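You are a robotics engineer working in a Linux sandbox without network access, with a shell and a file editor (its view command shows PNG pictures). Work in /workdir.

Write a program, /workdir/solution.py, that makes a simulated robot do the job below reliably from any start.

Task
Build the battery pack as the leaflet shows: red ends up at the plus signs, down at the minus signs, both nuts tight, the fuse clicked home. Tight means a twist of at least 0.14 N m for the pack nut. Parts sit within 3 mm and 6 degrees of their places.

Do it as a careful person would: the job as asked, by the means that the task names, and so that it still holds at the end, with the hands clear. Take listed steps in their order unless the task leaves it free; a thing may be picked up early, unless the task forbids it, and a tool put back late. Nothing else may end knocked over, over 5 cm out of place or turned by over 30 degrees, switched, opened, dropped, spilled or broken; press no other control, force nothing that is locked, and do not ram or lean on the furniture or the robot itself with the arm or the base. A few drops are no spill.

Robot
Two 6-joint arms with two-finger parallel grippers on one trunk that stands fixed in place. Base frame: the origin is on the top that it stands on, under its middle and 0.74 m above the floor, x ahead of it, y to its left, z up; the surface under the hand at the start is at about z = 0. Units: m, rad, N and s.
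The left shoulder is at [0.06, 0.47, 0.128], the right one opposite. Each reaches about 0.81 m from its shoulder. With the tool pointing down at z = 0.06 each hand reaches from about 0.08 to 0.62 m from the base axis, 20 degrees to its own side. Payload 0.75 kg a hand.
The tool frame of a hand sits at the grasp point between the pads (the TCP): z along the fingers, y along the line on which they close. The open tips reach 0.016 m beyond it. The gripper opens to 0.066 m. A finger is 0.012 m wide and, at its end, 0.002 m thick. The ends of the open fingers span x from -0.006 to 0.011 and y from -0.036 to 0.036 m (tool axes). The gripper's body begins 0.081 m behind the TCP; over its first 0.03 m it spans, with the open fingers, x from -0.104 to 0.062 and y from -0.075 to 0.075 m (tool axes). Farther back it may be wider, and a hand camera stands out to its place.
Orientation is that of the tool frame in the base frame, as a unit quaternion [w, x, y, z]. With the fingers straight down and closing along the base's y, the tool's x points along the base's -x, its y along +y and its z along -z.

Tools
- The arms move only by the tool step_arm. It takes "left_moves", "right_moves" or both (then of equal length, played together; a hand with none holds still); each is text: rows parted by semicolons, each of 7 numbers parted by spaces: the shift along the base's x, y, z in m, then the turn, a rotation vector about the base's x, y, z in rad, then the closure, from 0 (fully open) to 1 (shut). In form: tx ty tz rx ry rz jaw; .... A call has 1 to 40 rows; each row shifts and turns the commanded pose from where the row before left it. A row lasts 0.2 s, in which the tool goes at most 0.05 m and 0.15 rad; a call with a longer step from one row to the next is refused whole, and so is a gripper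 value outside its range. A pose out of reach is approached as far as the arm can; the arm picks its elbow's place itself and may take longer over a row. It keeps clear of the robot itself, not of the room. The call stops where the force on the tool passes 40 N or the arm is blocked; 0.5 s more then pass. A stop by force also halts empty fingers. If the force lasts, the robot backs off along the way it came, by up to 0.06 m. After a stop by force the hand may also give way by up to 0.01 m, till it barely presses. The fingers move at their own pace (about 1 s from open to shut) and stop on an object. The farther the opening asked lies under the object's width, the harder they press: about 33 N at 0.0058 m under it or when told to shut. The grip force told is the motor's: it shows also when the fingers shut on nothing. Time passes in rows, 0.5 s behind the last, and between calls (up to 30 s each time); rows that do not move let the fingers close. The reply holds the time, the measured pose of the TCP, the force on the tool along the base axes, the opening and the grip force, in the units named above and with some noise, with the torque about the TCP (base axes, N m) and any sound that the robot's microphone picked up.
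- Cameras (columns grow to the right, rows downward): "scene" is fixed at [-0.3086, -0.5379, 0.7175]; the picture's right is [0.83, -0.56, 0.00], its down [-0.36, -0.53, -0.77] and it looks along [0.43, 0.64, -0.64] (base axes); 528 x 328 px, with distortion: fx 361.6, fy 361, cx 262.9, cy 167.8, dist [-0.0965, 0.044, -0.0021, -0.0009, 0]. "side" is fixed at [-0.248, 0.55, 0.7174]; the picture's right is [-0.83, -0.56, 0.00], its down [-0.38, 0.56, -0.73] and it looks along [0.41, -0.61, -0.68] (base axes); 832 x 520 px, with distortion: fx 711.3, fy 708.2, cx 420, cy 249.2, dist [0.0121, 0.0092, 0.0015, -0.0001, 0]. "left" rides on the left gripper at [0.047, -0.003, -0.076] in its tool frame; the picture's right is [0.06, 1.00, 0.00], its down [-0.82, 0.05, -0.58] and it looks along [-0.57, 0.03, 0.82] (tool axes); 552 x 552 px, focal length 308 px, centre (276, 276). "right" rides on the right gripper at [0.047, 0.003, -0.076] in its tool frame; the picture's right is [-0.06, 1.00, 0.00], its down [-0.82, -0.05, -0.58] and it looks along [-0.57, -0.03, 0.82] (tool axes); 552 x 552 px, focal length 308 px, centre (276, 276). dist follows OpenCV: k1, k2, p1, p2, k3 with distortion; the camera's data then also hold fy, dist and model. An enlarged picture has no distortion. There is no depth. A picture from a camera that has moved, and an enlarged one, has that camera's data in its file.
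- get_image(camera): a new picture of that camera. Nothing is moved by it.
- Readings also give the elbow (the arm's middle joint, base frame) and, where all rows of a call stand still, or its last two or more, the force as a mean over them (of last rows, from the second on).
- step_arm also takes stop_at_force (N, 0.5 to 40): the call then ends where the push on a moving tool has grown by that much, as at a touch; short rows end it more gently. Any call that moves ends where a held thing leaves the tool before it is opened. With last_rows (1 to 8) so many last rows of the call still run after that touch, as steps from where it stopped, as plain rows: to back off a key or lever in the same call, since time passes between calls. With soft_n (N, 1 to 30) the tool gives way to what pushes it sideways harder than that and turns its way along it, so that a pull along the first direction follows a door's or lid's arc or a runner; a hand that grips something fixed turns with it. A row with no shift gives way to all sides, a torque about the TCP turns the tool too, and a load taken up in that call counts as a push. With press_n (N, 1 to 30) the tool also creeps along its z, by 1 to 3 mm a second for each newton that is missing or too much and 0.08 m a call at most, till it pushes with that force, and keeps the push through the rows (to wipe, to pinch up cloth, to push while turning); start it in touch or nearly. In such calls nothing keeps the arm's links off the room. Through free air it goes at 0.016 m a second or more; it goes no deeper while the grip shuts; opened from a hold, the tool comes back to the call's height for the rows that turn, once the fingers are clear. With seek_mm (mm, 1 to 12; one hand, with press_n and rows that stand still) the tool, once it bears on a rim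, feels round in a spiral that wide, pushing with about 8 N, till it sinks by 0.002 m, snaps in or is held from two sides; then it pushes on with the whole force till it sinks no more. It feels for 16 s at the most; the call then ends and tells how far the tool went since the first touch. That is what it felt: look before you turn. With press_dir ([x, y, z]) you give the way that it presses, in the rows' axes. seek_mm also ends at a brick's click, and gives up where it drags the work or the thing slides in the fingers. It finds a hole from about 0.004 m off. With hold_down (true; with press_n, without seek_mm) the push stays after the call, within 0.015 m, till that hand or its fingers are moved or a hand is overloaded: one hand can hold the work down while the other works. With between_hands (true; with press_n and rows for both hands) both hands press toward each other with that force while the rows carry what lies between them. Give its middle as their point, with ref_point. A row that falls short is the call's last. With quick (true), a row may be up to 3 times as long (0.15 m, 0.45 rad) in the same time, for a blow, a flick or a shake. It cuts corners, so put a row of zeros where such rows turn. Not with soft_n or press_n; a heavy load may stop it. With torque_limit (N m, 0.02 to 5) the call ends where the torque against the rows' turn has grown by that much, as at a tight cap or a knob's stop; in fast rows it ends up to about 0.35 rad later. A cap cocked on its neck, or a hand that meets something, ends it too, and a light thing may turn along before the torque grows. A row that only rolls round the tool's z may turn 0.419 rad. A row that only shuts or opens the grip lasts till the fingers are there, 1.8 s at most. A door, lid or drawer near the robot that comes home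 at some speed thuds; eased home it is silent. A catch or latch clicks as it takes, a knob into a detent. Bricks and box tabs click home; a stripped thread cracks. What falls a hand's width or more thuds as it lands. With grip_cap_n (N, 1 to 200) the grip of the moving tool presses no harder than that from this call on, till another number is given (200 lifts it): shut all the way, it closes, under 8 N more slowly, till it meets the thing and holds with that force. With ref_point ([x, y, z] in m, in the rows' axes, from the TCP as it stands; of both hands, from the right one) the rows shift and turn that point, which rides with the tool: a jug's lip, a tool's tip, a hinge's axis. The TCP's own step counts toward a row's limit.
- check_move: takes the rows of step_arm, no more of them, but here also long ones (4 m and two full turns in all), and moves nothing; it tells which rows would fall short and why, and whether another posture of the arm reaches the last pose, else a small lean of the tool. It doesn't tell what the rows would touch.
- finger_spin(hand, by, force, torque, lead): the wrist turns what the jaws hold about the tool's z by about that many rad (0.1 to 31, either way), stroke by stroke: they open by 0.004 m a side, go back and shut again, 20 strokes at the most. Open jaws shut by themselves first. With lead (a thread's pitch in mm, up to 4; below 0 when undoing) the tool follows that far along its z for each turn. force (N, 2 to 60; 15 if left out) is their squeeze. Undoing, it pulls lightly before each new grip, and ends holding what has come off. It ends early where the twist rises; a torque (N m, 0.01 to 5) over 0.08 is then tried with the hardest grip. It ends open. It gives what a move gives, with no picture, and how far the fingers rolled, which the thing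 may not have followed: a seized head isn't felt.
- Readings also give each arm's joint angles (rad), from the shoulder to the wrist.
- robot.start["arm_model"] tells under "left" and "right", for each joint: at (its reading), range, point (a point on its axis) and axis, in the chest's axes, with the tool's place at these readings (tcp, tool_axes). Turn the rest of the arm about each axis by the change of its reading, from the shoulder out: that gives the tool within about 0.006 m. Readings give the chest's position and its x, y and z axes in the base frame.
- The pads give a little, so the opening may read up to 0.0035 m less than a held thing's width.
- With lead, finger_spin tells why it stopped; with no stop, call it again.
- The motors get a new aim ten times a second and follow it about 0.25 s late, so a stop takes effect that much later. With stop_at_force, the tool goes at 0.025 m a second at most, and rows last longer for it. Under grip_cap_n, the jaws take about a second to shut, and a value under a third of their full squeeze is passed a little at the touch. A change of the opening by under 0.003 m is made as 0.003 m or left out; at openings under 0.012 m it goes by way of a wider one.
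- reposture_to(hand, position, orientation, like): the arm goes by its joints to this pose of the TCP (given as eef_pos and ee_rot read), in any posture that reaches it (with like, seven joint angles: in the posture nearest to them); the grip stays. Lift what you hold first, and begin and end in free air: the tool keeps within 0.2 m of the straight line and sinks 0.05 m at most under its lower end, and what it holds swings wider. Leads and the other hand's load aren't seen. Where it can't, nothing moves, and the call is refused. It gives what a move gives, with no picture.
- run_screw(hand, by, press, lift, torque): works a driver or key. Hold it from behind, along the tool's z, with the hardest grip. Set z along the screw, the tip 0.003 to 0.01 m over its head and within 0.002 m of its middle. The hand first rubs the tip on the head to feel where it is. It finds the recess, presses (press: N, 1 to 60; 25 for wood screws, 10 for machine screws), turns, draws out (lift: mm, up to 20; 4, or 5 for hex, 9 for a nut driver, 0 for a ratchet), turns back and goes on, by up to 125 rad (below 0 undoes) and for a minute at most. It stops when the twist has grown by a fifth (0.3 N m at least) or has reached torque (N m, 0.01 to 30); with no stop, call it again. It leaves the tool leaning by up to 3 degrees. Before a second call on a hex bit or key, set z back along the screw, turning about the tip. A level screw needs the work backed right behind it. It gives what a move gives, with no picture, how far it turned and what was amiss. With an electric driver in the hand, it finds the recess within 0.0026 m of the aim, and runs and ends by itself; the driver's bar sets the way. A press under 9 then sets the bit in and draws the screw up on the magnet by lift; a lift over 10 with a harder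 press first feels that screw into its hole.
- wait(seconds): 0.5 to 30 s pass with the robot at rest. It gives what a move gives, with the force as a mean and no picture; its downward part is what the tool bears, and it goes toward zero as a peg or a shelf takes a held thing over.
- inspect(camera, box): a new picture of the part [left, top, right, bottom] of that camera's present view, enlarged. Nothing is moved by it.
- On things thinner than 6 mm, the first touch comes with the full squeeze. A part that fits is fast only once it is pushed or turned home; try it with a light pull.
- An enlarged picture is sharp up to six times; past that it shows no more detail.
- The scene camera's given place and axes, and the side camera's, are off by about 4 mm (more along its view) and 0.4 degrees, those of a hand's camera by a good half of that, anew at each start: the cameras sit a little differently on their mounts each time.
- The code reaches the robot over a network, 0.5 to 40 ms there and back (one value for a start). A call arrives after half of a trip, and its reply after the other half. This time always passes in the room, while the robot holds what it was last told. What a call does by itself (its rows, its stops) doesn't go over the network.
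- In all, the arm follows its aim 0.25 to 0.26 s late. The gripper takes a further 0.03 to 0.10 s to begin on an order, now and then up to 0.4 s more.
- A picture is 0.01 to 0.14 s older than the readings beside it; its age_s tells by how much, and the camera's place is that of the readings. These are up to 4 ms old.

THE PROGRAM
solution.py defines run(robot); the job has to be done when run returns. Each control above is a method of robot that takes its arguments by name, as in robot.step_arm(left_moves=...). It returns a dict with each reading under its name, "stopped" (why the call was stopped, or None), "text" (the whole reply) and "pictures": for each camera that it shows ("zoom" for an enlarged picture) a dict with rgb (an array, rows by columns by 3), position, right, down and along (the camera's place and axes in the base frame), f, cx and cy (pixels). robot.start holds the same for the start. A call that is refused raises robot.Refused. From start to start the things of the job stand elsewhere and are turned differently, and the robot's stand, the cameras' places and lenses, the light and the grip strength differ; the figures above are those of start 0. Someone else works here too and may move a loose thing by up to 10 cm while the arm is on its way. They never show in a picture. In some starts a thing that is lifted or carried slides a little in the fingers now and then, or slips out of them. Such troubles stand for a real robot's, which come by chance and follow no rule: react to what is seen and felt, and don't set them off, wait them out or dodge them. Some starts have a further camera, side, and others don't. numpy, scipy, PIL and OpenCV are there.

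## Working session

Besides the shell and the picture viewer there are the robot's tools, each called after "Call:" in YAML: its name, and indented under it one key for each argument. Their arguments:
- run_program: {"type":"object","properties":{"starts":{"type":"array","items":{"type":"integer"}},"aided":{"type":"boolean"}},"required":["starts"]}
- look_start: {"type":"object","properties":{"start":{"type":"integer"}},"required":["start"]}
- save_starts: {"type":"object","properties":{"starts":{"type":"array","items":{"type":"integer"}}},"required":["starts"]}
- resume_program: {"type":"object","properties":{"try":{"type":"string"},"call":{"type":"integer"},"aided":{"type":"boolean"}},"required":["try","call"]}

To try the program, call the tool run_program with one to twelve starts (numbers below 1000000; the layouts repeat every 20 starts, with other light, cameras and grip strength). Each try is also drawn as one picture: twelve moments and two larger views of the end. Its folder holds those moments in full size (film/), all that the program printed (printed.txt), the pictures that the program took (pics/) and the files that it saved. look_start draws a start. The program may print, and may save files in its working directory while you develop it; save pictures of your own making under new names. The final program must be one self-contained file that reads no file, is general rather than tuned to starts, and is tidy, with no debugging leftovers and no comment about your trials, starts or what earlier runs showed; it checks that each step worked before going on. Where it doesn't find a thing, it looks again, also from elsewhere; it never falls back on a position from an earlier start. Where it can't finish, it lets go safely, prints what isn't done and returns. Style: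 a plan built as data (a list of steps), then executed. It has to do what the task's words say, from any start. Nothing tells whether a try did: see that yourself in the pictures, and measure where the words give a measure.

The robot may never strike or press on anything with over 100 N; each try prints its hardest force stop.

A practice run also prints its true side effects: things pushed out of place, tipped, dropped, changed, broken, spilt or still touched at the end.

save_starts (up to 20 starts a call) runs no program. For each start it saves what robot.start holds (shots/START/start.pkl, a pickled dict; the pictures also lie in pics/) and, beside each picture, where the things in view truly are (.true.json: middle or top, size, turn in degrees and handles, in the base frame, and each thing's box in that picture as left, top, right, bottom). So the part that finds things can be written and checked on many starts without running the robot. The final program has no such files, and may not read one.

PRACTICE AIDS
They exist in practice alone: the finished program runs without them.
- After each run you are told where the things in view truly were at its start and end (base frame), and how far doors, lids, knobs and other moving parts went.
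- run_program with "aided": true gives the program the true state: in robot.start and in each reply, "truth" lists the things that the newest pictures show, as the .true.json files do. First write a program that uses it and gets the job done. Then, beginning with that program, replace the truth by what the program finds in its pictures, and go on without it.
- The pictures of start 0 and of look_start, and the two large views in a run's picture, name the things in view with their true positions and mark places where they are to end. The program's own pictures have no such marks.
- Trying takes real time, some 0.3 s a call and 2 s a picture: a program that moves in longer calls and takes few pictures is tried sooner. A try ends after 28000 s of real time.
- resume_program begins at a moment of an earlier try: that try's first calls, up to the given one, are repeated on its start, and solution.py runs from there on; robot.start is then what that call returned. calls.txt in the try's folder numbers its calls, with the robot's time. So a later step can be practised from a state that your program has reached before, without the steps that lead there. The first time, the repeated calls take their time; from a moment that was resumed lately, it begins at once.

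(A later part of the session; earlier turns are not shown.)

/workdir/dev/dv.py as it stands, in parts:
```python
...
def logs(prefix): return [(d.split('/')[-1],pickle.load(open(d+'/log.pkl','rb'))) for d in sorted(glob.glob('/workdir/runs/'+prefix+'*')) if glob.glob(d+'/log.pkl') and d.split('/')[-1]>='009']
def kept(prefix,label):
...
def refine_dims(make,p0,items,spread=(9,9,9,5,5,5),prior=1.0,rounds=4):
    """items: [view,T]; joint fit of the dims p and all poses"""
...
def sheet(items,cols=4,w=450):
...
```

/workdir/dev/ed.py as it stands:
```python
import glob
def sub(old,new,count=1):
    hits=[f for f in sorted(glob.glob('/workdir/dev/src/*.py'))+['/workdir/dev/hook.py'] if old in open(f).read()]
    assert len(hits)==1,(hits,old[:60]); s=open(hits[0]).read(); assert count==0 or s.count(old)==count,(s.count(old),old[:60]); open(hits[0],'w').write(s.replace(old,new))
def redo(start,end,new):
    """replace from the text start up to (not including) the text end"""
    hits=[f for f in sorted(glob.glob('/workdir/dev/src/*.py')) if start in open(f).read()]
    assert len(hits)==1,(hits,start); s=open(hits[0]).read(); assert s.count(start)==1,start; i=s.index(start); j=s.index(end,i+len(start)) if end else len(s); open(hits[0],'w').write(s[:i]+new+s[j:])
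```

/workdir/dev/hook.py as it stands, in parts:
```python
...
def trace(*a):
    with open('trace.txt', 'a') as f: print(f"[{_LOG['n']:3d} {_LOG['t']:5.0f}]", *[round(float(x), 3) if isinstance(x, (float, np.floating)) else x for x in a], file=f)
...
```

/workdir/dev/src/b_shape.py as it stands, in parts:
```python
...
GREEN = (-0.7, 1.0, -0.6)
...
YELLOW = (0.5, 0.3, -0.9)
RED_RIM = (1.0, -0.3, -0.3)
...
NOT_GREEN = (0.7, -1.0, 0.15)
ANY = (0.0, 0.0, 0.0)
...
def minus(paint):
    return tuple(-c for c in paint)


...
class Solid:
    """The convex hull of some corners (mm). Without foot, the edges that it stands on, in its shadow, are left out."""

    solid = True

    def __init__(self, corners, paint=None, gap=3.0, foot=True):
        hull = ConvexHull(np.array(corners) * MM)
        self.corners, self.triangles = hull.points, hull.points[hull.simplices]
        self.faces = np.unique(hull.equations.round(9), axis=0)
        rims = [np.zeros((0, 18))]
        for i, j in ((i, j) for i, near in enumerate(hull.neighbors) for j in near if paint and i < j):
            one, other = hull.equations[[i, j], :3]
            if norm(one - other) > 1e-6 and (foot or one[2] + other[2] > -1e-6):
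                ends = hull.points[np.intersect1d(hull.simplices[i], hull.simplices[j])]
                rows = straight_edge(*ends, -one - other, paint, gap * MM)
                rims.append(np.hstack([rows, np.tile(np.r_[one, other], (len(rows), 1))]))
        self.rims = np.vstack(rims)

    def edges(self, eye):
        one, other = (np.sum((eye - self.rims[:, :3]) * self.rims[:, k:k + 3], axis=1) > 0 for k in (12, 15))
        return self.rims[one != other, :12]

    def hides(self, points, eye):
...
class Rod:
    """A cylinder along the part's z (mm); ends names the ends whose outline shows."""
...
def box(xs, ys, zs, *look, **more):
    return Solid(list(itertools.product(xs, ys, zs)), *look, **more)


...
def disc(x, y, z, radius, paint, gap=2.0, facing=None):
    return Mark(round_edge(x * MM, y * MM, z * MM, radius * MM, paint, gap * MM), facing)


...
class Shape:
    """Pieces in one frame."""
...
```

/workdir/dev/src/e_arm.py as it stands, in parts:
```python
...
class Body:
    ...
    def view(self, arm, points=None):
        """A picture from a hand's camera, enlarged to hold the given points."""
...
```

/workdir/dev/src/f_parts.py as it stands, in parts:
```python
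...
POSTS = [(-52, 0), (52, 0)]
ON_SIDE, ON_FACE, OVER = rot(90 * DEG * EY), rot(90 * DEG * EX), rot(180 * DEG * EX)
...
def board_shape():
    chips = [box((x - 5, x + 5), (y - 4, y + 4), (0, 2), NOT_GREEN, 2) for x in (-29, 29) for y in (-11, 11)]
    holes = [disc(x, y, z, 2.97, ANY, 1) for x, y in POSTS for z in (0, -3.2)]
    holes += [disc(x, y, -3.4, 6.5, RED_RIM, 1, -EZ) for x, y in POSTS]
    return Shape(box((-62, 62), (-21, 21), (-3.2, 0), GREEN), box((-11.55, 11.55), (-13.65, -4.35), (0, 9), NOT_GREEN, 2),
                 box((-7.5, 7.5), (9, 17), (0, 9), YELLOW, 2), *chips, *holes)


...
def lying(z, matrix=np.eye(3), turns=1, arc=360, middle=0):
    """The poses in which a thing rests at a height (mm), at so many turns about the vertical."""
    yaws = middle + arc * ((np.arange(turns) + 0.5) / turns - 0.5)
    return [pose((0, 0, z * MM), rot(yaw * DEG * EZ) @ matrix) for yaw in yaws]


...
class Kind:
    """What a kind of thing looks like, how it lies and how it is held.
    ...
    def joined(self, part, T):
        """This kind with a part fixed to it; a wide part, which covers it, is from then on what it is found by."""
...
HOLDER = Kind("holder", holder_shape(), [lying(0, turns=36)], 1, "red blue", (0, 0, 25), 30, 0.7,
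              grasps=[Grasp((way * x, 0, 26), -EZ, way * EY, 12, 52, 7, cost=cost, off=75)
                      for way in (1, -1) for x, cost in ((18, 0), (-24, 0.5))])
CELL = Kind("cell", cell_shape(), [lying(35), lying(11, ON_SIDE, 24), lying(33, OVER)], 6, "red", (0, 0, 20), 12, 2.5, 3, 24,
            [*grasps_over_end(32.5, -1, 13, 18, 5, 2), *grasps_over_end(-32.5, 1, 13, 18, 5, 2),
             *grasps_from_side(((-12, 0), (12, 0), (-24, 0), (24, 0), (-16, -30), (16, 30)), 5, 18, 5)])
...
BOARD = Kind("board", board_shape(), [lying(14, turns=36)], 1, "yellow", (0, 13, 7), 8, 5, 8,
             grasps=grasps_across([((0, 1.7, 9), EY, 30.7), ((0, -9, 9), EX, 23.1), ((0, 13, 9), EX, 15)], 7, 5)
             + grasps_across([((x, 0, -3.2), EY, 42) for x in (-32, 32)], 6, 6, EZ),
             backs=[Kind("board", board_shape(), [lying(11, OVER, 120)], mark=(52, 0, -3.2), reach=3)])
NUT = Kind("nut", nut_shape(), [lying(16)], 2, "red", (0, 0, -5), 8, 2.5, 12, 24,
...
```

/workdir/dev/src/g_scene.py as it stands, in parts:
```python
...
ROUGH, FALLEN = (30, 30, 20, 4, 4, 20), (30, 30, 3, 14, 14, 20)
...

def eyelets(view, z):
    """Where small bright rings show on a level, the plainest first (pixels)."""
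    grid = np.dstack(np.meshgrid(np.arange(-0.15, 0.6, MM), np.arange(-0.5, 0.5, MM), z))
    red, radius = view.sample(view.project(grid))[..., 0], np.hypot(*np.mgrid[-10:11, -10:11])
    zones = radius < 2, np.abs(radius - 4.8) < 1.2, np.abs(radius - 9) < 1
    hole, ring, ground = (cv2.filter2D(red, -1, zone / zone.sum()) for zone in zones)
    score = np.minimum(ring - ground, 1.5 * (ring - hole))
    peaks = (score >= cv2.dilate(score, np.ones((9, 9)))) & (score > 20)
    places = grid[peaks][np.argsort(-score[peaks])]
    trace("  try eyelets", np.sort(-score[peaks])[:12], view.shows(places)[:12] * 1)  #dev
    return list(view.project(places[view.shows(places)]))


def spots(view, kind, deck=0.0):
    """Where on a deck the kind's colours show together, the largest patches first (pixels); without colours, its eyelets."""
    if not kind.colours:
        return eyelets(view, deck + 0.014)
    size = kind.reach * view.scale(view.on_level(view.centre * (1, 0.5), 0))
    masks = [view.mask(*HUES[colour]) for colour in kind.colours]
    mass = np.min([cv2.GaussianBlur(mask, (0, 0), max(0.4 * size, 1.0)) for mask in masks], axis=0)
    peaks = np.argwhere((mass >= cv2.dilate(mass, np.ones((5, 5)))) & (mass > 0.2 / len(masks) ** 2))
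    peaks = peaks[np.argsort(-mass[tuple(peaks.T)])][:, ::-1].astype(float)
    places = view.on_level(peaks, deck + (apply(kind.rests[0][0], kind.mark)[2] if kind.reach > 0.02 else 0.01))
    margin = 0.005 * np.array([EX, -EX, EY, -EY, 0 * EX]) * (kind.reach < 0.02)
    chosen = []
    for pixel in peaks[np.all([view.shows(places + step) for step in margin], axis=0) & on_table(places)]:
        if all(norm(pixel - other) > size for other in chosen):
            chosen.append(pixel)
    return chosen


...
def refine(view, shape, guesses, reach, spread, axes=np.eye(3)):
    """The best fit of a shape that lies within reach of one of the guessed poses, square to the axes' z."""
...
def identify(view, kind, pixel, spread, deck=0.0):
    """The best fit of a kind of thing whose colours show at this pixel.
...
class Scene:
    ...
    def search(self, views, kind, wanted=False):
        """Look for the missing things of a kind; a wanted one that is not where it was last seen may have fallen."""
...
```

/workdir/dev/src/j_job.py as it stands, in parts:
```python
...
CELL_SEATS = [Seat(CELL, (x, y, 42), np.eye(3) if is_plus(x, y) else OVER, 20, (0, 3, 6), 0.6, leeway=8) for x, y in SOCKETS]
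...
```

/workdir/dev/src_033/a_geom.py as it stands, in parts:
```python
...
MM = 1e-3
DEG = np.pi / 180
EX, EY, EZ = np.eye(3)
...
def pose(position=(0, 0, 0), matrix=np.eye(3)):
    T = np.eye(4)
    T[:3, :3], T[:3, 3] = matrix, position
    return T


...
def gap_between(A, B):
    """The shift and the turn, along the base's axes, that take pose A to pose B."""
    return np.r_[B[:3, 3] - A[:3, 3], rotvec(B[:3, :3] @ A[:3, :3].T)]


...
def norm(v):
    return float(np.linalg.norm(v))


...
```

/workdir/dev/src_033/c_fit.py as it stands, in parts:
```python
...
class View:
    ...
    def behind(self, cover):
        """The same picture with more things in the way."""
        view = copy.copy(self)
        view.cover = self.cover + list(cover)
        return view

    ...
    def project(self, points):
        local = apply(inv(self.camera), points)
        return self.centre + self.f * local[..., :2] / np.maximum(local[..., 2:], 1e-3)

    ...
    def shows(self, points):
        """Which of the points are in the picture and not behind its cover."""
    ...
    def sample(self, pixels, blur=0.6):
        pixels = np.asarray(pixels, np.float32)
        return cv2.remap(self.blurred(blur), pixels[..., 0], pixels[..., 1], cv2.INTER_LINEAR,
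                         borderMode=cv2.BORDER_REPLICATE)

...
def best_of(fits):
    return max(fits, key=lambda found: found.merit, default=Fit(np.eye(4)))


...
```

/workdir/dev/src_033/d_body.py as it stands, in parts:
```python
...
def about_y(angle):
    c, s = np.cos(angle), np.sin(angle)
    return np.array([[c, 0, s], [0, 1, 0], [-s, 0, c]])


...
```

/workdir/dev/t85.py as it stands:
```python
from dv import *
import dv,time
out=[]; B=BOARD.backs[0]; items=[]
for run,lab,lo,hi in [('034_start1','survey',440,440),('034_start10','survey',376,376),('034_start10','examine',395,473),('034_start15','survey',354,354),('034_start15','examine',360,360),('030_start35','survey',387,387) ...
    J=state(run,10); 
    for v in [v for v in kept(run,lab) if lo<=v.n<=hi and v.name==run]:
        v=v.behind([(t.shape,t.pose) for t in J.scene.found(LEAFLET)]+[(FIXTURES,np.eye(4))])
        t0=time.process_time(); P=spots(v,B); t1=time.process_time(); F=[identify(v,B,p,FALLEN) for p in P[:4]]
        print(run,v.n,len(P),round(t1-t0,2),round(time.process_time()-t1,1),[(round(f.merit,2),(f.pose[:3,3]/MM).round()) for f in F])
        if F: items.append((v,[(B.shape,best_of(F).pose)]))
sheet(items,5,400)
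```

View /workdir/dev/t.png

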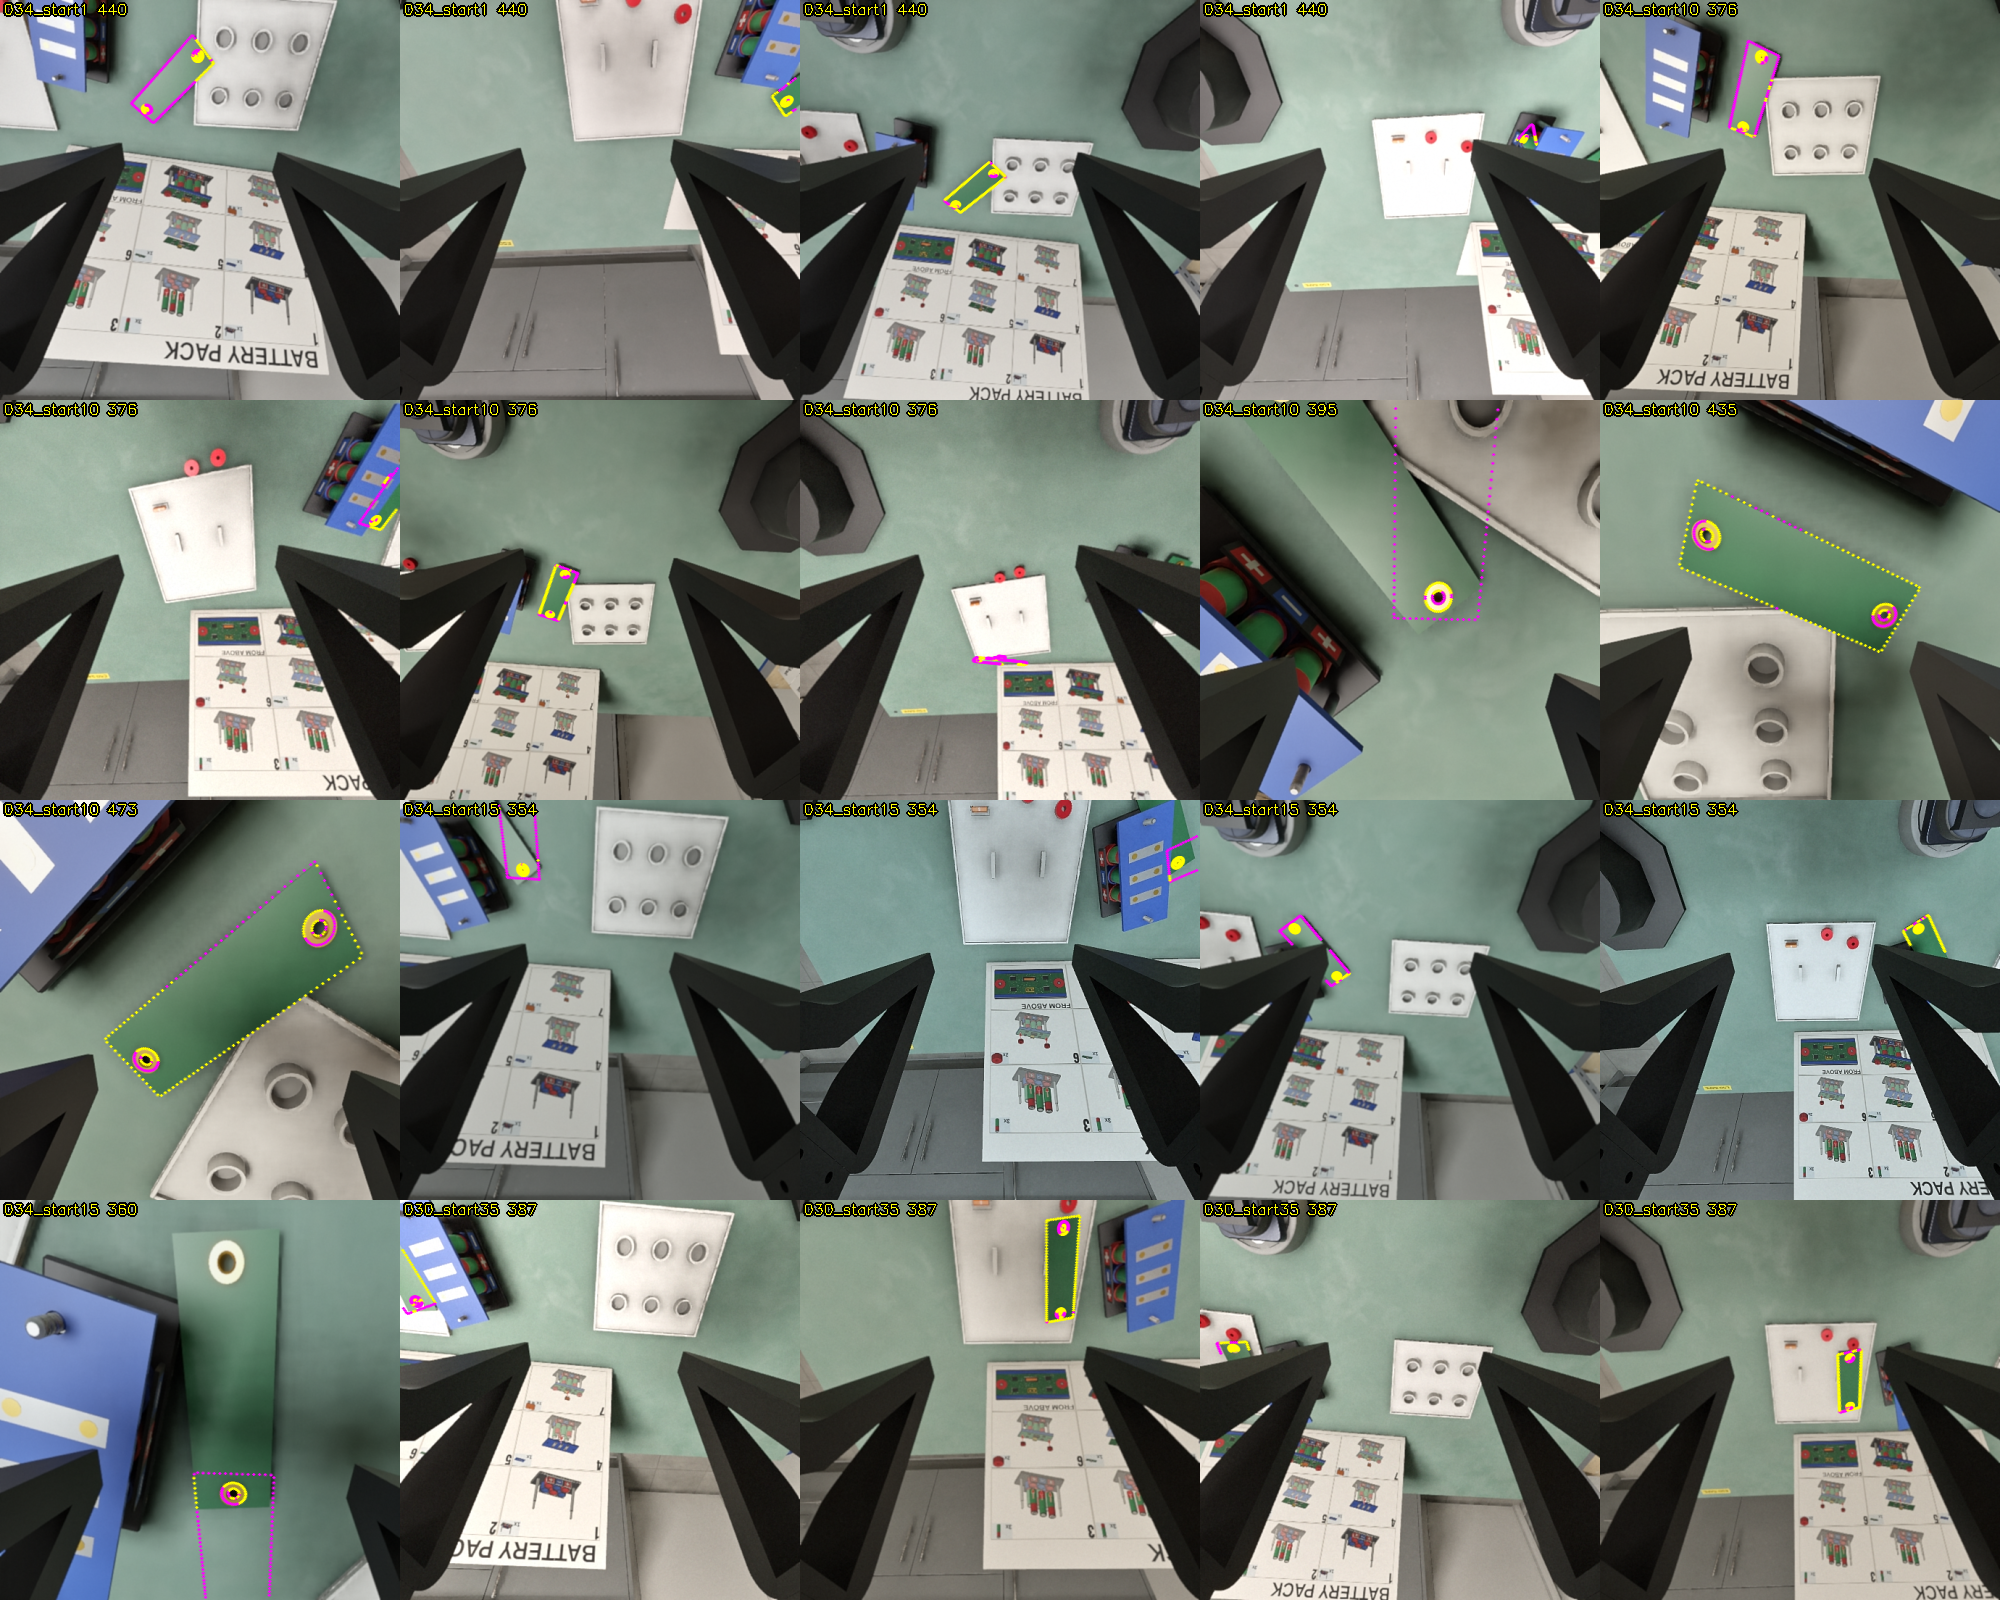

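```bash
cd /workdir/dev; cat > e22.py <<'EOF'
from ed import *
redo('def eyelets(view, z):','def spots(view','''def between_eyelets(view, z):
    """The middles between small bright rings on a level that lie as far apart as the posts, the plainest first (pixels)."""
    grid = np.dstack(np.meshgrid(np.arange(-0.15, 0.6, MM), np.arange(-0.5, 0.5, MM), z))
    red, radius = view.sample(view.project(grid))[..., 0], np.hypot(*np.mgrid[-10:11, -10:11])
    zones = radius < 2, np.abs(radius - 4.8) < 1.2, np.abs(radius - 9) < 1
    hole, ring, ground = (cv2.filter2D(red, -1, zone / zone.sum()) for zone in zones)
    score = np.minimum(ring - ground, 1.5 * (ring - hole))
    peaks = (score >= cv2.dilate(score, np.ones((9, 9)))) & (score > 38)
    places = grid[peaks][np.argsort(-score[peaks])]
    pairs = itertools.combinations(places[view.shows(places)][:4], 2)
    return [view.project((a + b) / 2) for a, b in pairs if 0.09 < norm(a - b) < 0.125]


''')
sub('return eyelets(view, deck + 0.014)','return between_eyelets(view, deck + 0.014)')
sub('''backs=[Kind("board", board_shape(), [lying(11, OVER, 120)], mark=(52, 0, -3.2), reach=3)])''',
    '''backs=[Kind("board", board_shape(), [lying(z, about_y(lean * DEG) @ OVER, 72) for z, lean in ((10, 0), (12, 10), (20, 20))],
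                         mark=(0, 0, -3.2), reach=8)])''')
sub('''    """The convex hull of some corners (mm). Without foot, the edges that it stands on, in its shadow, are left out."""

    solid = True

    def __init__(self, corners, paint=None, gap=3.0, foot=True):
        hull = ConvexHull(np.array(corners) * MM)
        self.corners, self.triangles = hull.points, hull.points[hull.simplices]
''','''    """The convex hull of some corners (mm).

    Without foot, the edges that it stands on, in its shadow, are left out. A glossy back shows no paint from below.
    """

    solid = True

    def __init__(self, corners, paint=None, gap=3.0, foot=True, glossy_back=False):
        hull = ConvexHull(np.array(corners) * MM)
        self.corners, self.triangles, self.glossy_back = hull.points, hull.points[hull.simplices], glossy_back
''')
sub('''        return self.rims[one != other, :12]
''','''        return self.rims[one != other, :12] * np.repeat([1, not (self.glossy_back and eye[2] < 0)], [9, 3])
''')
sub('''    return Shape(box((-62, 62), (-21, 21), (-3.2, 0), GREEN), box((-11.55, 11.55), (-13.65, -4.35), (0, 9), NOT_GREEN, 2),
                 box((-7.5, 7.5), (9, 17), (0, 9), YELLOW, 2), *chips, *holes)''','''    sockets = box((-11.55, 11.55), (-13.65, -4.35), (0, 9), NOT_GREEN, 2), box((-7.5, 7.5), (9, 17), (0, 9), YELLOW, 2)
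    return Shape(box((-62, 62), (-21, 21), (-3.2, 0), GREEN, glossy_back=True), *sockets, *chips, *holes)''')
EOF
python e22.py
cat > t86.py <<'EOF'
from dv import *
B=BOARD.backs[0]; items=[]
for run,n in (('034_start10',435),('034_start10',473),('034_start15',360)):
    v=[v for v in kept(run,'examine') if v.n==n and v.name==run][0]
    f=identify(v,B,spots(v,B)[0],FALLEN); print(f.merit,f.pose[:3,3]/MM,f.pose[:3,2]); items.append((v,f.pose))
def make(r,z,h,x):
    return Shape(box((-62, 62), (-21, 21), (-3.2, 0), GREEN, glossy_back=True),*[disc(s*x,0,z,r,RED_RIM,1,-EZ) for s in(-1,1)],*[disc(s*x,0,z,h,minus(RED_RIM),1,-EZ) for s in(-1,1)])
p,items=refine_dims(make,(6.5,-3.4,3,52),items,prior=(1,1,1,0.01))
sheet([(v,[(make(*p),T)]) for v,T in items],3,552)
EOF
python t86.py
```

```text
0.5407495720224994 [270.55 109.25   7.38] [-0.06 -0.01 -1.  ]
0.4720344827586207 [270.18 109.2    6.34] [-0.  0. -1.]
0.5237851662404092 [194.23  39.31   6.68] [-0.01 -0.   -1.  ]
[ 6.76 -3.68  2.98 52.  ] sd [0.12 0.35 0.08 0.01] share 0.546
[ 6.87 -3.78  3.   52.  ] sd [0.22 0.31 0.08 0.01] share 0.604
[ 7.03 -4.14  2.96 52.  ] sd [0.07 0.32 0.08 0.01] share 0.621
[ 7.12 -4.5   2.92 52.  ] sd [0.05 0.31 0.08 0.01] share 0.732
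```

View /workdir/dev/t.png

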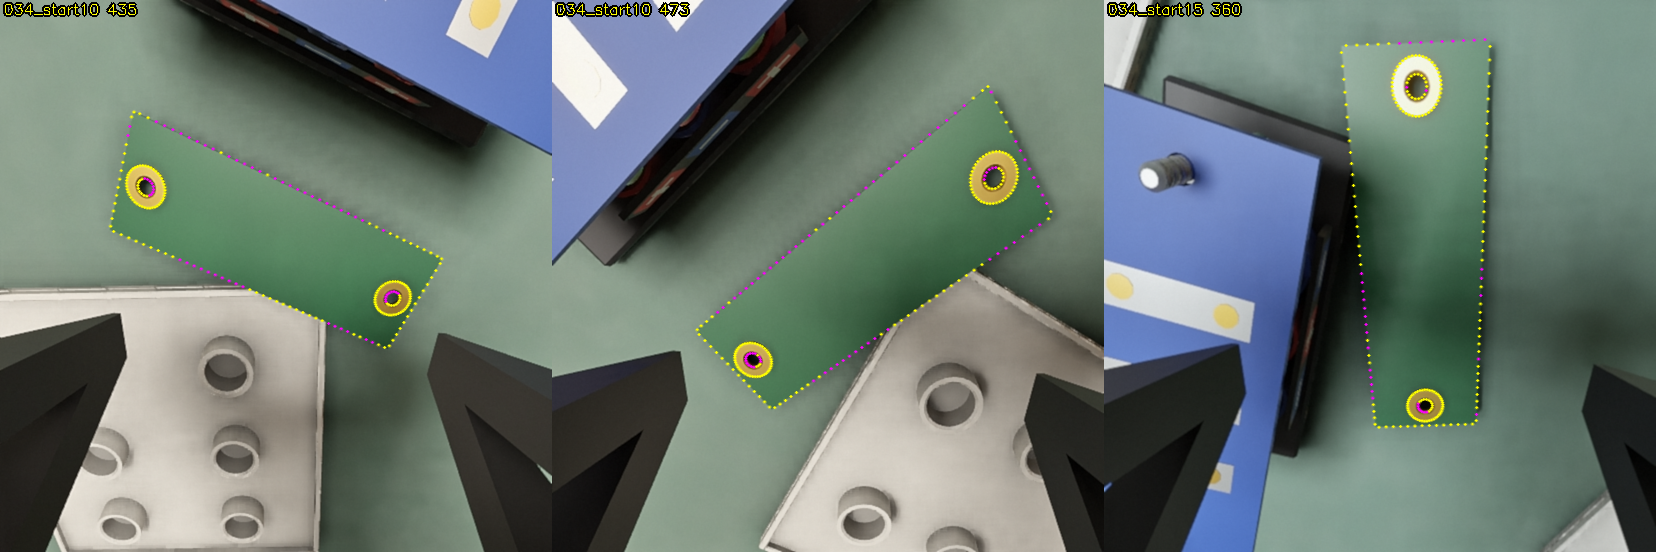

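```bash
cd /workdir/dev; sed -i 's/p,items=refine_dims(make,(6.5,-3.4,3,52),items,prior=(1,1,1,0.01))/p,items=refine_dims(make,(7,-5.5,3.5,52),items,prior=(1,3,1,0.01),rounds=8,spread=(9,9,9,9,9,5))/' t86.py; sed -i "s/^sheet/print([(T[:3,3]\/MM,T[:3,2]) for v,T in items])\nsheet/" t86.py; python t86.py; grep -h "held at\|seated" ../runs/033_start102/trace.txt | sed -n 13,16p
```

```text
0.5407495720224994 [270.55 109.25   7.38] [-0.06 -0.01 -1.  ]
0.4720344827586207 [270.18 109.2    6.34] [-0.  0. -1.]
0.5237851662404092 [194.23  39.31   6.68] [-0.01 -0.   -1.  ]
[ 7.11 -5.23  3.56 52.  ] sd [0.05 0.31 0.08 0.01] share 0.762
[ 7.13 -5.19  3.58 52.  ] sd [0.04 0.29 0.08 0.01] share 0.766
[ 7.13 -5.17  3.58 52.  ] sd [0.04 0.29 0.08 0.01] share 0.762
[ 7.13 -5.18  3.58 52.  ] sd [0.04 0.29 0.08 0.01] share 0.763
[ 7.13 -5.18  3.58 52.  ] sd [0.04 0.29 0.25 0.01] share 0.761
[ 7.13 -5.18  3.62 52.  ] sd [0.04 0.29 0.25 0.01] share 0.762
[ 7.13 -5.18  3.6  52.  ] sd [0.04 0.29 0.08 0.01] share 0.759
[ 7.13 -5.17  3.59 52.  ] sd [0.04 0.29 0.07 0.01] share 0.763
[(array([270.57, 108.92,   7.77]), array([-0.05,  0.01, -1.  ])), (array([270.52, 108.65,   7.7 ]), array([-0.05,  0.01, -1.  ])), (array([194.23,  39.31,   6.69]), array([-0.01, -0.01, -1.  ]))]
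[266   553]   held at [ 0.07 -0.58  0.99 -0.    0.03 -0.11]
[270   557]   seated [-0.29 -0.22  0.02 -0.19  0.27 -0.11]
[293   594]   held at [ 0.01 -0.39  0.69 -0.4  -0.17 -0.1 ]
[297   598]   seated [ 0.27  0.74 -0.03 -0.28  0.09 -0.18]
```

View /workdir/dev/t.png

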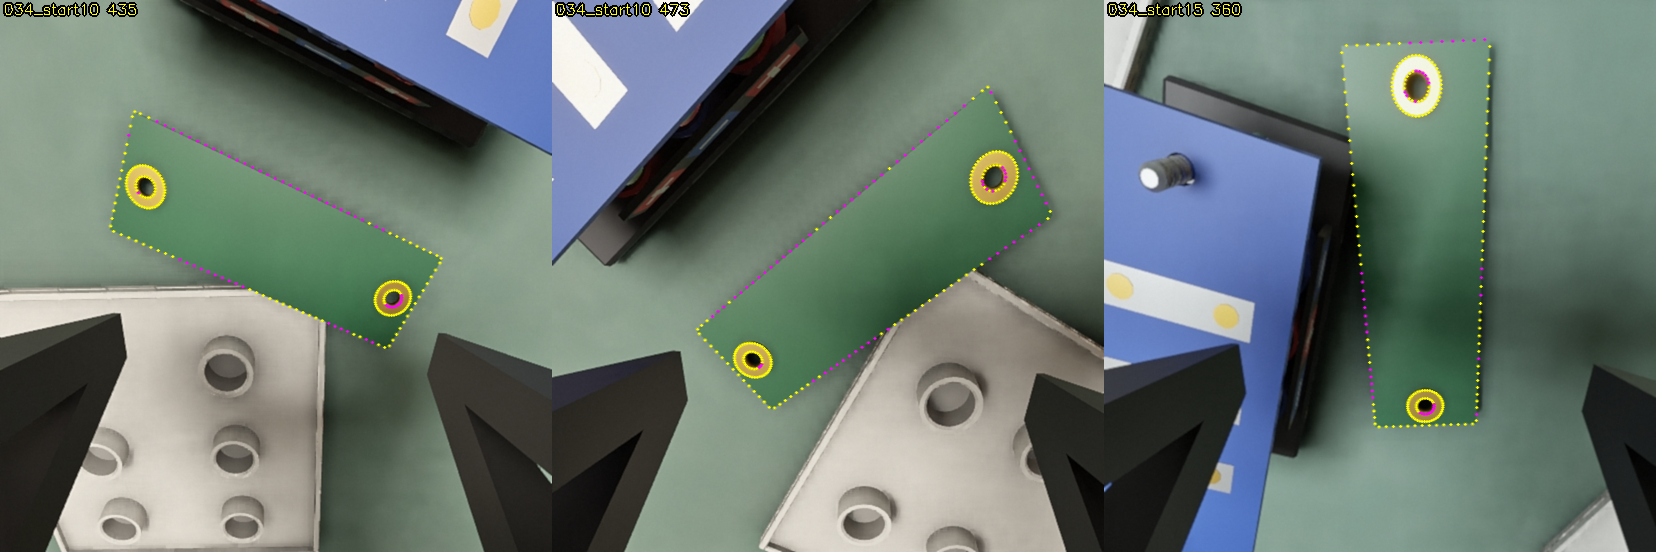

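```bash
cd /workdir/dev; cat > t87.py <<'EOF'
from dv import *
items=[]
for run in ('033_start102','033_start104','033_start105','033_start106'):
    items+=[(v,v.T) for v in kept(run,'sight board|in hand board')][:4]
print(len(items))
def make(t,w):
    chips = [box((x - 5, x + 5), (y - 4, y + 4), (0, 2), NOT_GREEN, 2) for x in (-29, 29) for y in (-11, 11)]
    holes = [disc(x, y, 0, 2.97, ANY, 1) for x, y in POSTS]
    sockets = box((-11.55, 11.55), (-13.65, -4.35), (0, 9), NOT_GREEN, 2), box((-7.5, 7.5), (9, 17), (0, 9), YELLOW, 2)
    return Shape(box((-62, 62), (-w, w), (-t, 0), GREEN), *sockets, *chips, *holes)
for t in (3.2,1.6):
    p,it=refine_dims(make,(t,21),items,prior=(2,0.3),rounds=3)
EOF
python t87.py
```

```text
16
[ 2.41 20.95] sd [0.34 0.03] share 0.775
[ 2.14 20.95] sd [0.26 0.03] share 0.802
[ 2.08 20.95] sd [0.25 0.03] share 0.807
[ 1.95 20.96] sd [0.25 0.03] share 0.806
[ 2.02 20.95] sd [0.25 0.03] share 0.806
[ 2.03 20.95] sd [0.25 0.03] share 0.806
```

```bash
cd /workdir/dev; cat > e23.py <<'EOF'
from ed import *
sub('''    holes = [disc(x, y, z, 2.97, ANY, 1) for x, y in POSTS for z in (0, -3.2)]
    holes += [disc(x, y, -3.4, 6.5, RED_RIM, 1, -EZ) for x, y in POSTS]
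''','''    eyelets = [piece for x, y in POSTS for piece in (Rod(x, y, (-4, -2), 7.1), disc(x, y, 0, 2.97, ANY, 1),
                                                     disc(x, y, -4, 7.1, RED_RIM, 1), disc(x, y, -4, 3.6, minus(RED_RIM), 2))]
''')
sub('''box((-62, 62), (-21, 21), (-3.2, 0), GREEN, glossy_back=True), *sockets, *chips, *holes)''','''box((-62, 62), (-21, 21), (-2, 0), GREEN, glossy_back=True), *sockets, *chips, *eyelets)''')
sub('''[((x, 0, -3.2), EY, 42) for x in (-32, 32)], 6, 6, EZ)''','''[((x, 0, -2), EY, 42) for x in (-32, 32)], 5, 6, EZ)''')
sub('''((10, 0), (12, 10), (20, 20))],
                         mark=(0, 0, -3.2), reach=8)])''','''((10, 0), (12, 10), (20, 20))],
                         mark=(0, 0, -4), reach=8)])''')
EOF
python e23.py; python t85.py | cut -c1-200
```

```text
034_start1 440 1 0.36 7.1 [(0.82, array([257., 138.,  10.]))]
034_start1 440 0 0.38 0.0 []
034_start1 440 1 0.39 6.8 [(0.83, array([251., 139.,  19.]))]
034_start1 440 0 0.33 0.0 []
034_start10 376 1 0.31 6.2 [(0.83, array([271., 109.,  12.]))]
034_start10 376 0 0.34 0.0 []
034_start10 376 1 0.33 6.7 [(0.83, array([271., 108.,   9.]))]
034_start10 376 0 0.31 0.0 []
034_start10 395 1 0.33 13.5 [(0.35, array([283.,  55.,  21.]))]
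034_start10 435 1 0.38 14.7 [(0.76, array([270., 109.,   9.]))]
034_start10 473 1 0.29 15.2 [(0.74, array([270., 109.,   8.]))]
034_start15 354 0 0.34 0.0 []
034_start15 354 1 0.33 6.8 [(0.48, array([251.,  19.,  17.]))]
034_start15 354 1 0.34 5.9 [(0.81, array([194.,  39.,   9.]))]
034_start15 354 0 0.34 0.0 []
034_start15 360 1 0.27 12.4 [(0.81, array([194.,  39.,   8.]))]
030_start35 387 0 0.26 0.0 []
030_start35 387 1 0.24 6.2 [(0.92, array([245., -98.,  11.]))]
030_start35 387 0 0.31 0.0 []
030_start35 387 0 0.3 0.0 []
```

View /workdir/dev/t.png

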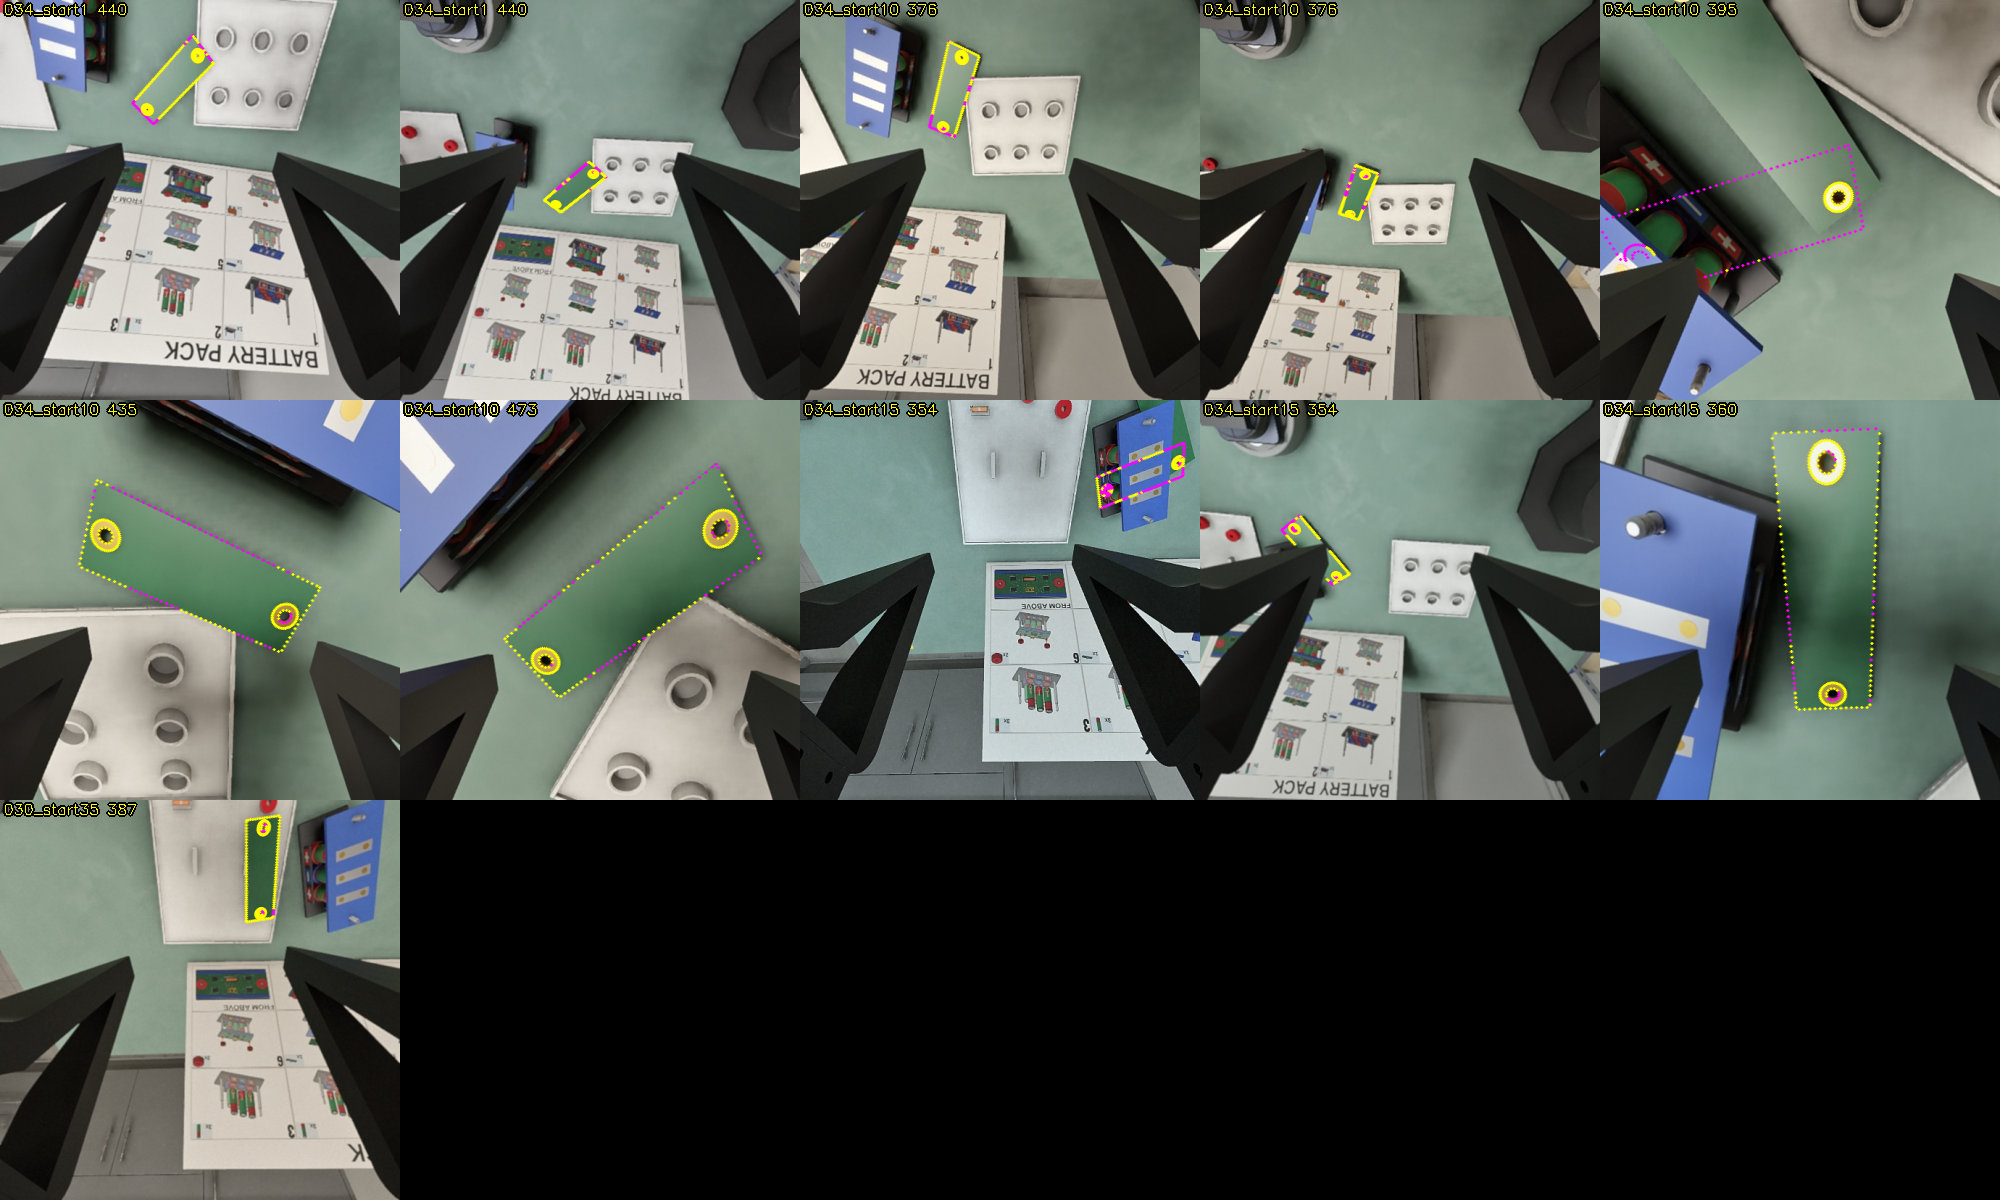

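```bash
cd /workdir/dev; python - <<'EOF'
import glob,re,numpy as np
R={}
for f in sorted(glob.glob('../runs/03[0-4]*/trace.txt')):
    L=open(f).read().splitlines()
    for i,l in enumerate(L):
        if '  seated' in l:
            m=re.search(r'sight (\w+) ([\d.]+) (\d+)',L[i-1]); off=[float(x) for x in l.split('seated')[1].strip(' []').split()]
            hov=not any('held at' in x or 'eased' in x for x in L[i-6:i])
            if m: R.setdefault((m[1],hov),[]).append((float(m[2])*int(m[3])/(int(m[3])+8),off[2],np.hypot(*off[:2]),f.split('/')[2],l[:6]))
for k,v in R.items():
    a=np.array([x[:3] for x in v]); print(k,len(v),'merit',np.percentile(a[:,0],[0,1,5,50]).round(2),'z',np.percentile(a[:,1],[0,1,50,99,100]).round(1),'xy',np.percentile(a[:,2],[50,99,100]).round(1))
    if k[1] or k[0]=='cell': print('   ',[(round(x[0],2),x[1],round(x[2],1),x[3][:3]+x[3][9:],x[4]) for x in sorted(v)[:14]])
EOF
grep -v "steer\| try\|>>" ../runs/034_start0/trace.txt | grep -n -B6 "no way is clear" | head -24 | cut -c1-170
```

```text
('cell', False) 215 merit [0.43 0.46 0.49 0.62] z [-1.2 -1.1  0.8  3.8  4.7] xy [0.8 2.3 3.2]
    [(0.43, 2.14, np.float64(1.3), '033118', '[149  '), (0.45, 1.8, np.float64(0.9), '03035', '[250  '), (0.46, 1.19, np.float64(0.6), '033113', '[175  '), (0.47, 1.31, np.float64(0.9), '03028', '[203  '), (0.47, 2.14, np.float64(0.6), '033112', '[180  '), (0.47, 2.29, np.float64(0.7), '0345', '[152  '), (0.48, -0.81, np.float64(0.3), '033106', '[216  '), (0.48, 2.66, np.float64(0.7), '033112', '[138  '), (0.48, 3.04, np.float64(0.8), '033104', '[144  '), (0.48, 2.11, np.float64(0.7), '0341', '[181  '), (0.49, 3.47, np.float64(1.1), '03030', '[144  '), (0.49, 2.56, np.float64(1.3), '03412', '[162  '), (0.49, 1.93, np.float64(1.1), '03412', '[120  '), (0.49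, 1.82, np.float64(1.0), '033118', '[188  ')]
('cell', True) 18 merit [0.4  0.4  0.41 0.48] z [ 4.9  5.2  8.6 14.2 14.5] xy [ 8.4 17.8 17.9]
    [(0.4, 14.54, np.float64(7.1), '03029', '[ 90  '), (0.41, 6.75, np.float64(17.8), '03414', '[205  '), (0.43, 8.16, np.float64(12.3), '03023', '[287  '), (0.44, 4.86, np.float64(14.4), '03414', '[321  '), (0.45, 12.43, np.float64(5.0), '03020', '[193  '), (0.45, 7.86, np.float64(14.5), '03027', '[321  '), (0.47, 8.2, np.float64(15.5), '03414', '[477  '), (0.48, 9.88, np.float64(6.9), '03414', '[269  '), (0.48, 9.56, np.float64(6.8), '03414', '[347  '), (0.48, 7.63, np.float64(17.9), '03028', '[254  '), (0.49, 8.9, np.float64(6.7), '03414', '[425  '), (0.49, 9.43, np.float64(6.9), '03414', '[295  '), (0.5, 9.29, np.float64(10.3), '03414', '[373  '), (0.51, 9.22, np.float64(9.7), '03414', '[399  ')]
('plate', False) 32 merit [0.89 0.89 0.91 0.96] z [-0.7 -0.6 -0.   0.5  0.6] xy [0.4 1.2 1.2]
('board', False) 28 merit [0.67 0.7  0.79 0.86] z [-0.7 -0.7 -0.1  0.2  0.2] xy [0.6 1.3 1.4]
('nut', False) 44 merit [0.62 0.64 0.66 0.79] z [3.8 4.1 5.7 6.7 6.8] xy [0.6 1.6 1.6]
('fuse', True) 5 merit [0.56 0.56 0.56 0.56] z [ 0.3  0.3 11.3 11.6 11.6] xy [14.  19.5 19.7]
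    [(0.56, 0.45, np.float64(19.7), '03020', '[898  '), (0.56, 11.43, np.float64(14.0), '03020', '[937  '), (0.56, 11.58, np.float64(14.0), '03020', '[917  '), (0.59, 11.3, np.float64(13.9), '03020', '[1008 '), (0.61, 0.28, np.float64(4.5), '03031', '[928  ')]
('fuse', False) 21 merit [0.76 0.77 0.83 0.89] z [-0.  -0.   0.8  1.6  1.6] xy [0.5 0.8 0.8]
('plate', True) 1 merit [0.9 0.9 0.9 0.9] z [20.3 20.3 20.3 20.3 20.3] xy [2.6 2.6 2.6]
    [(0.9, 20.31, np.float64(2.6), '03410', '[269  ')]
('board', True) 1 merit [0.91 0.91 0.91 0.91] z [-0.1 -0.1 -0.1 -0.1 -0.1] xy [0.4 0.4 0.4]
    [(0.91, -0.07, np.float64(0.4), '0345', '[696  ')]
143-[287   629]   sight holder 0.793 265 moved [-0.49  0.37 -0.16  0.06 -0.21 -0.26] [149.48   0.98  -0.23]
144-[288   629]   sight plate 0.151 47 moved [ 16.97 -34.23   2.32  -0.18   0.64   5.01] [166.04 -33.26  80.4 ]
145-[291   638]   examine plate 0.946 [196.03 -72.92  13.06] [ 0. -0.  1.] [(' plate', [197, -73, 9], -97.0, 0)]
146-[291   638] pick plate left [196.03 -72.92  13.06] yaw 82.996
147-[294   649]   sight plate 1.0 313 moved [ 0.66  0.5  -0.25  0.21 -0.21  0.04] [196.69 -72.43  12.81]
148-[300   658]   closed on plate left 0.053 [-0.28 -0.24 -2.74  0.12  0.24  0.12]
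149:[301   659] TROUBLE no way is clear for the left hand
150:[302   662] TROUBLE no way is clear for the left hand
151:[303   663] TROUBLE no way is clear for the left hand
152:[304   664] TROUBLE no way is clear for the left hand
153:[305   666] TROUBLE no way is clear for the left hand
154:[306   667] TROUBLE no way is clear for the left hand
155:[307   668] TROUBLE no way is clear for the left hand
156:[308   669] TROUBLE no way is clear for the left hand
157:[309   670] TROUBLE no way is clear for the left hand
```

```bash
cd /workdir/dev; cat > t88.py <<'EOF'
from dv import *
import dv
dv.trace=lambda *a: None
for run,ns in (('034_start14',(205,269,321,373)),('030_start29',(90,)),('030_start23',(287,)),('030_start20',(193,)),('030_start27',(321,)),('030_start28',(254,))):
    name,L=[x for x in logs(run) if x[0]==run][0]
    H=[v for v in kept(run,'sight holder') if v.name==run]
    for n in ns:
        step=max(k for k,(m,_) in (L['states'].items() if isinstance(L['states'],dict) else enumerate(L['states'])) if m<=n)
        done=step-3
        v=[v for v in kept(run,'sight cell') if v.n==n and v.name==run][0]; T=[h for h in H if h.n<=n][-1].T
        out=[]
        for i in range(min(6,done+1)):
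            K=HOLDER
            for j in range(done):
                if j!=i: K=K.joined(CELL,CELL_SEATS[j].pose)
            w=v.behind([(K.shape,T)]); tg=T@CELL_SEATS[i].pose
            f=refine(w,CELL.shape,[tg],0.008,(2,2,8,2,2,2))
            if f.merit<0.65: f=best_of([f,refine(w,CELL.shape,[tg,f.pose],0.016,(2,2,8,2,2,2))])
            o=gap_between(tg,f.pose)/MM; out.append(f"{'EMPTY ' if i==done else ''}{f.merit:.2f} z{o[2]:.1f} xy{norm(o[:2]):.1f}")
        print(run,n,' | '.join(out))
EOF
python t88.py
```

```text
034_start14 205 0.58 z2.2 xy1.0 | 0.63 z3.5 xy1.7 | 0.64 z3.7 xy1.2 | 0.62 z2.1 xy0.8 | EMPTY 0.41 z6.7 xy17.8
034_start14 269 0.62 z3.1 xy1.2 | 0.63 z3.6 xy0.8 | 0.60 z3.6 xy0.7 | 0.49 z4.5 xy1.2 | 0.63 z1.6 xy0.8 | EMPTY 0.48 z9.9 xy6.9
034_start14 321 0.61 z3.0 xy0.6 | 0.59 z4.1 xy1.2 | 0.59 z2.6 xy0.5 | 0.58 z2.8 xy1.5 | 0.64 z0.5 xy0.4 | EMPTY 0.44 z4.9 xy14.4
034_start14 373 0.60 z1.8 xy0.6 | 0.66 z3.1 xy1.4 | 0.69 z4.9 xy0.4 | 0.52 z2.7 xy1.2 | 0.60 z-0.2 xy0.2 | EMPTY 0.50 z9.3 xy10.3
030_start29 90 0.58 z0.3 xy0.3 | EMPTY 0.40 z14.5 xy7.1
030_start23 287 0.54 z2.3 xy0.9 | 0.50 z3.4 xy0.7 | 0.61 z3.2 xy0.5 | 0.52 z4.6 xy2.8 | 0.60 z-0.7 xy0.6 | EMPTY 0.43 z8.2 xy12.3
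030_start20 193 0.70 z0.1 xy0.6 | 0.73 z0.8 xy0.6 | 0.71 z1.9 xy0.9 | EMPTY 0.45 z12.4 xy5.0
030_start27 321 0.60 z1.4 xy1.1 | 0.53 z2.9 xy0.6 | 0.71 z2.7 xy0.3 | 0.47 z3.7 xy2.5 | EMPTY 0.45 z7.9 xy14.5
030_start28 254 0.59 z1.8 xy1.8 | 0.52 z1.4 xy0.7 | 0.66 z1.8 xy0.9 | 0.55 z4.8 xy0.9 | 0.61 z0.5 xy1.0 | EMPTY 0.48 z7.6 xy17.9
```

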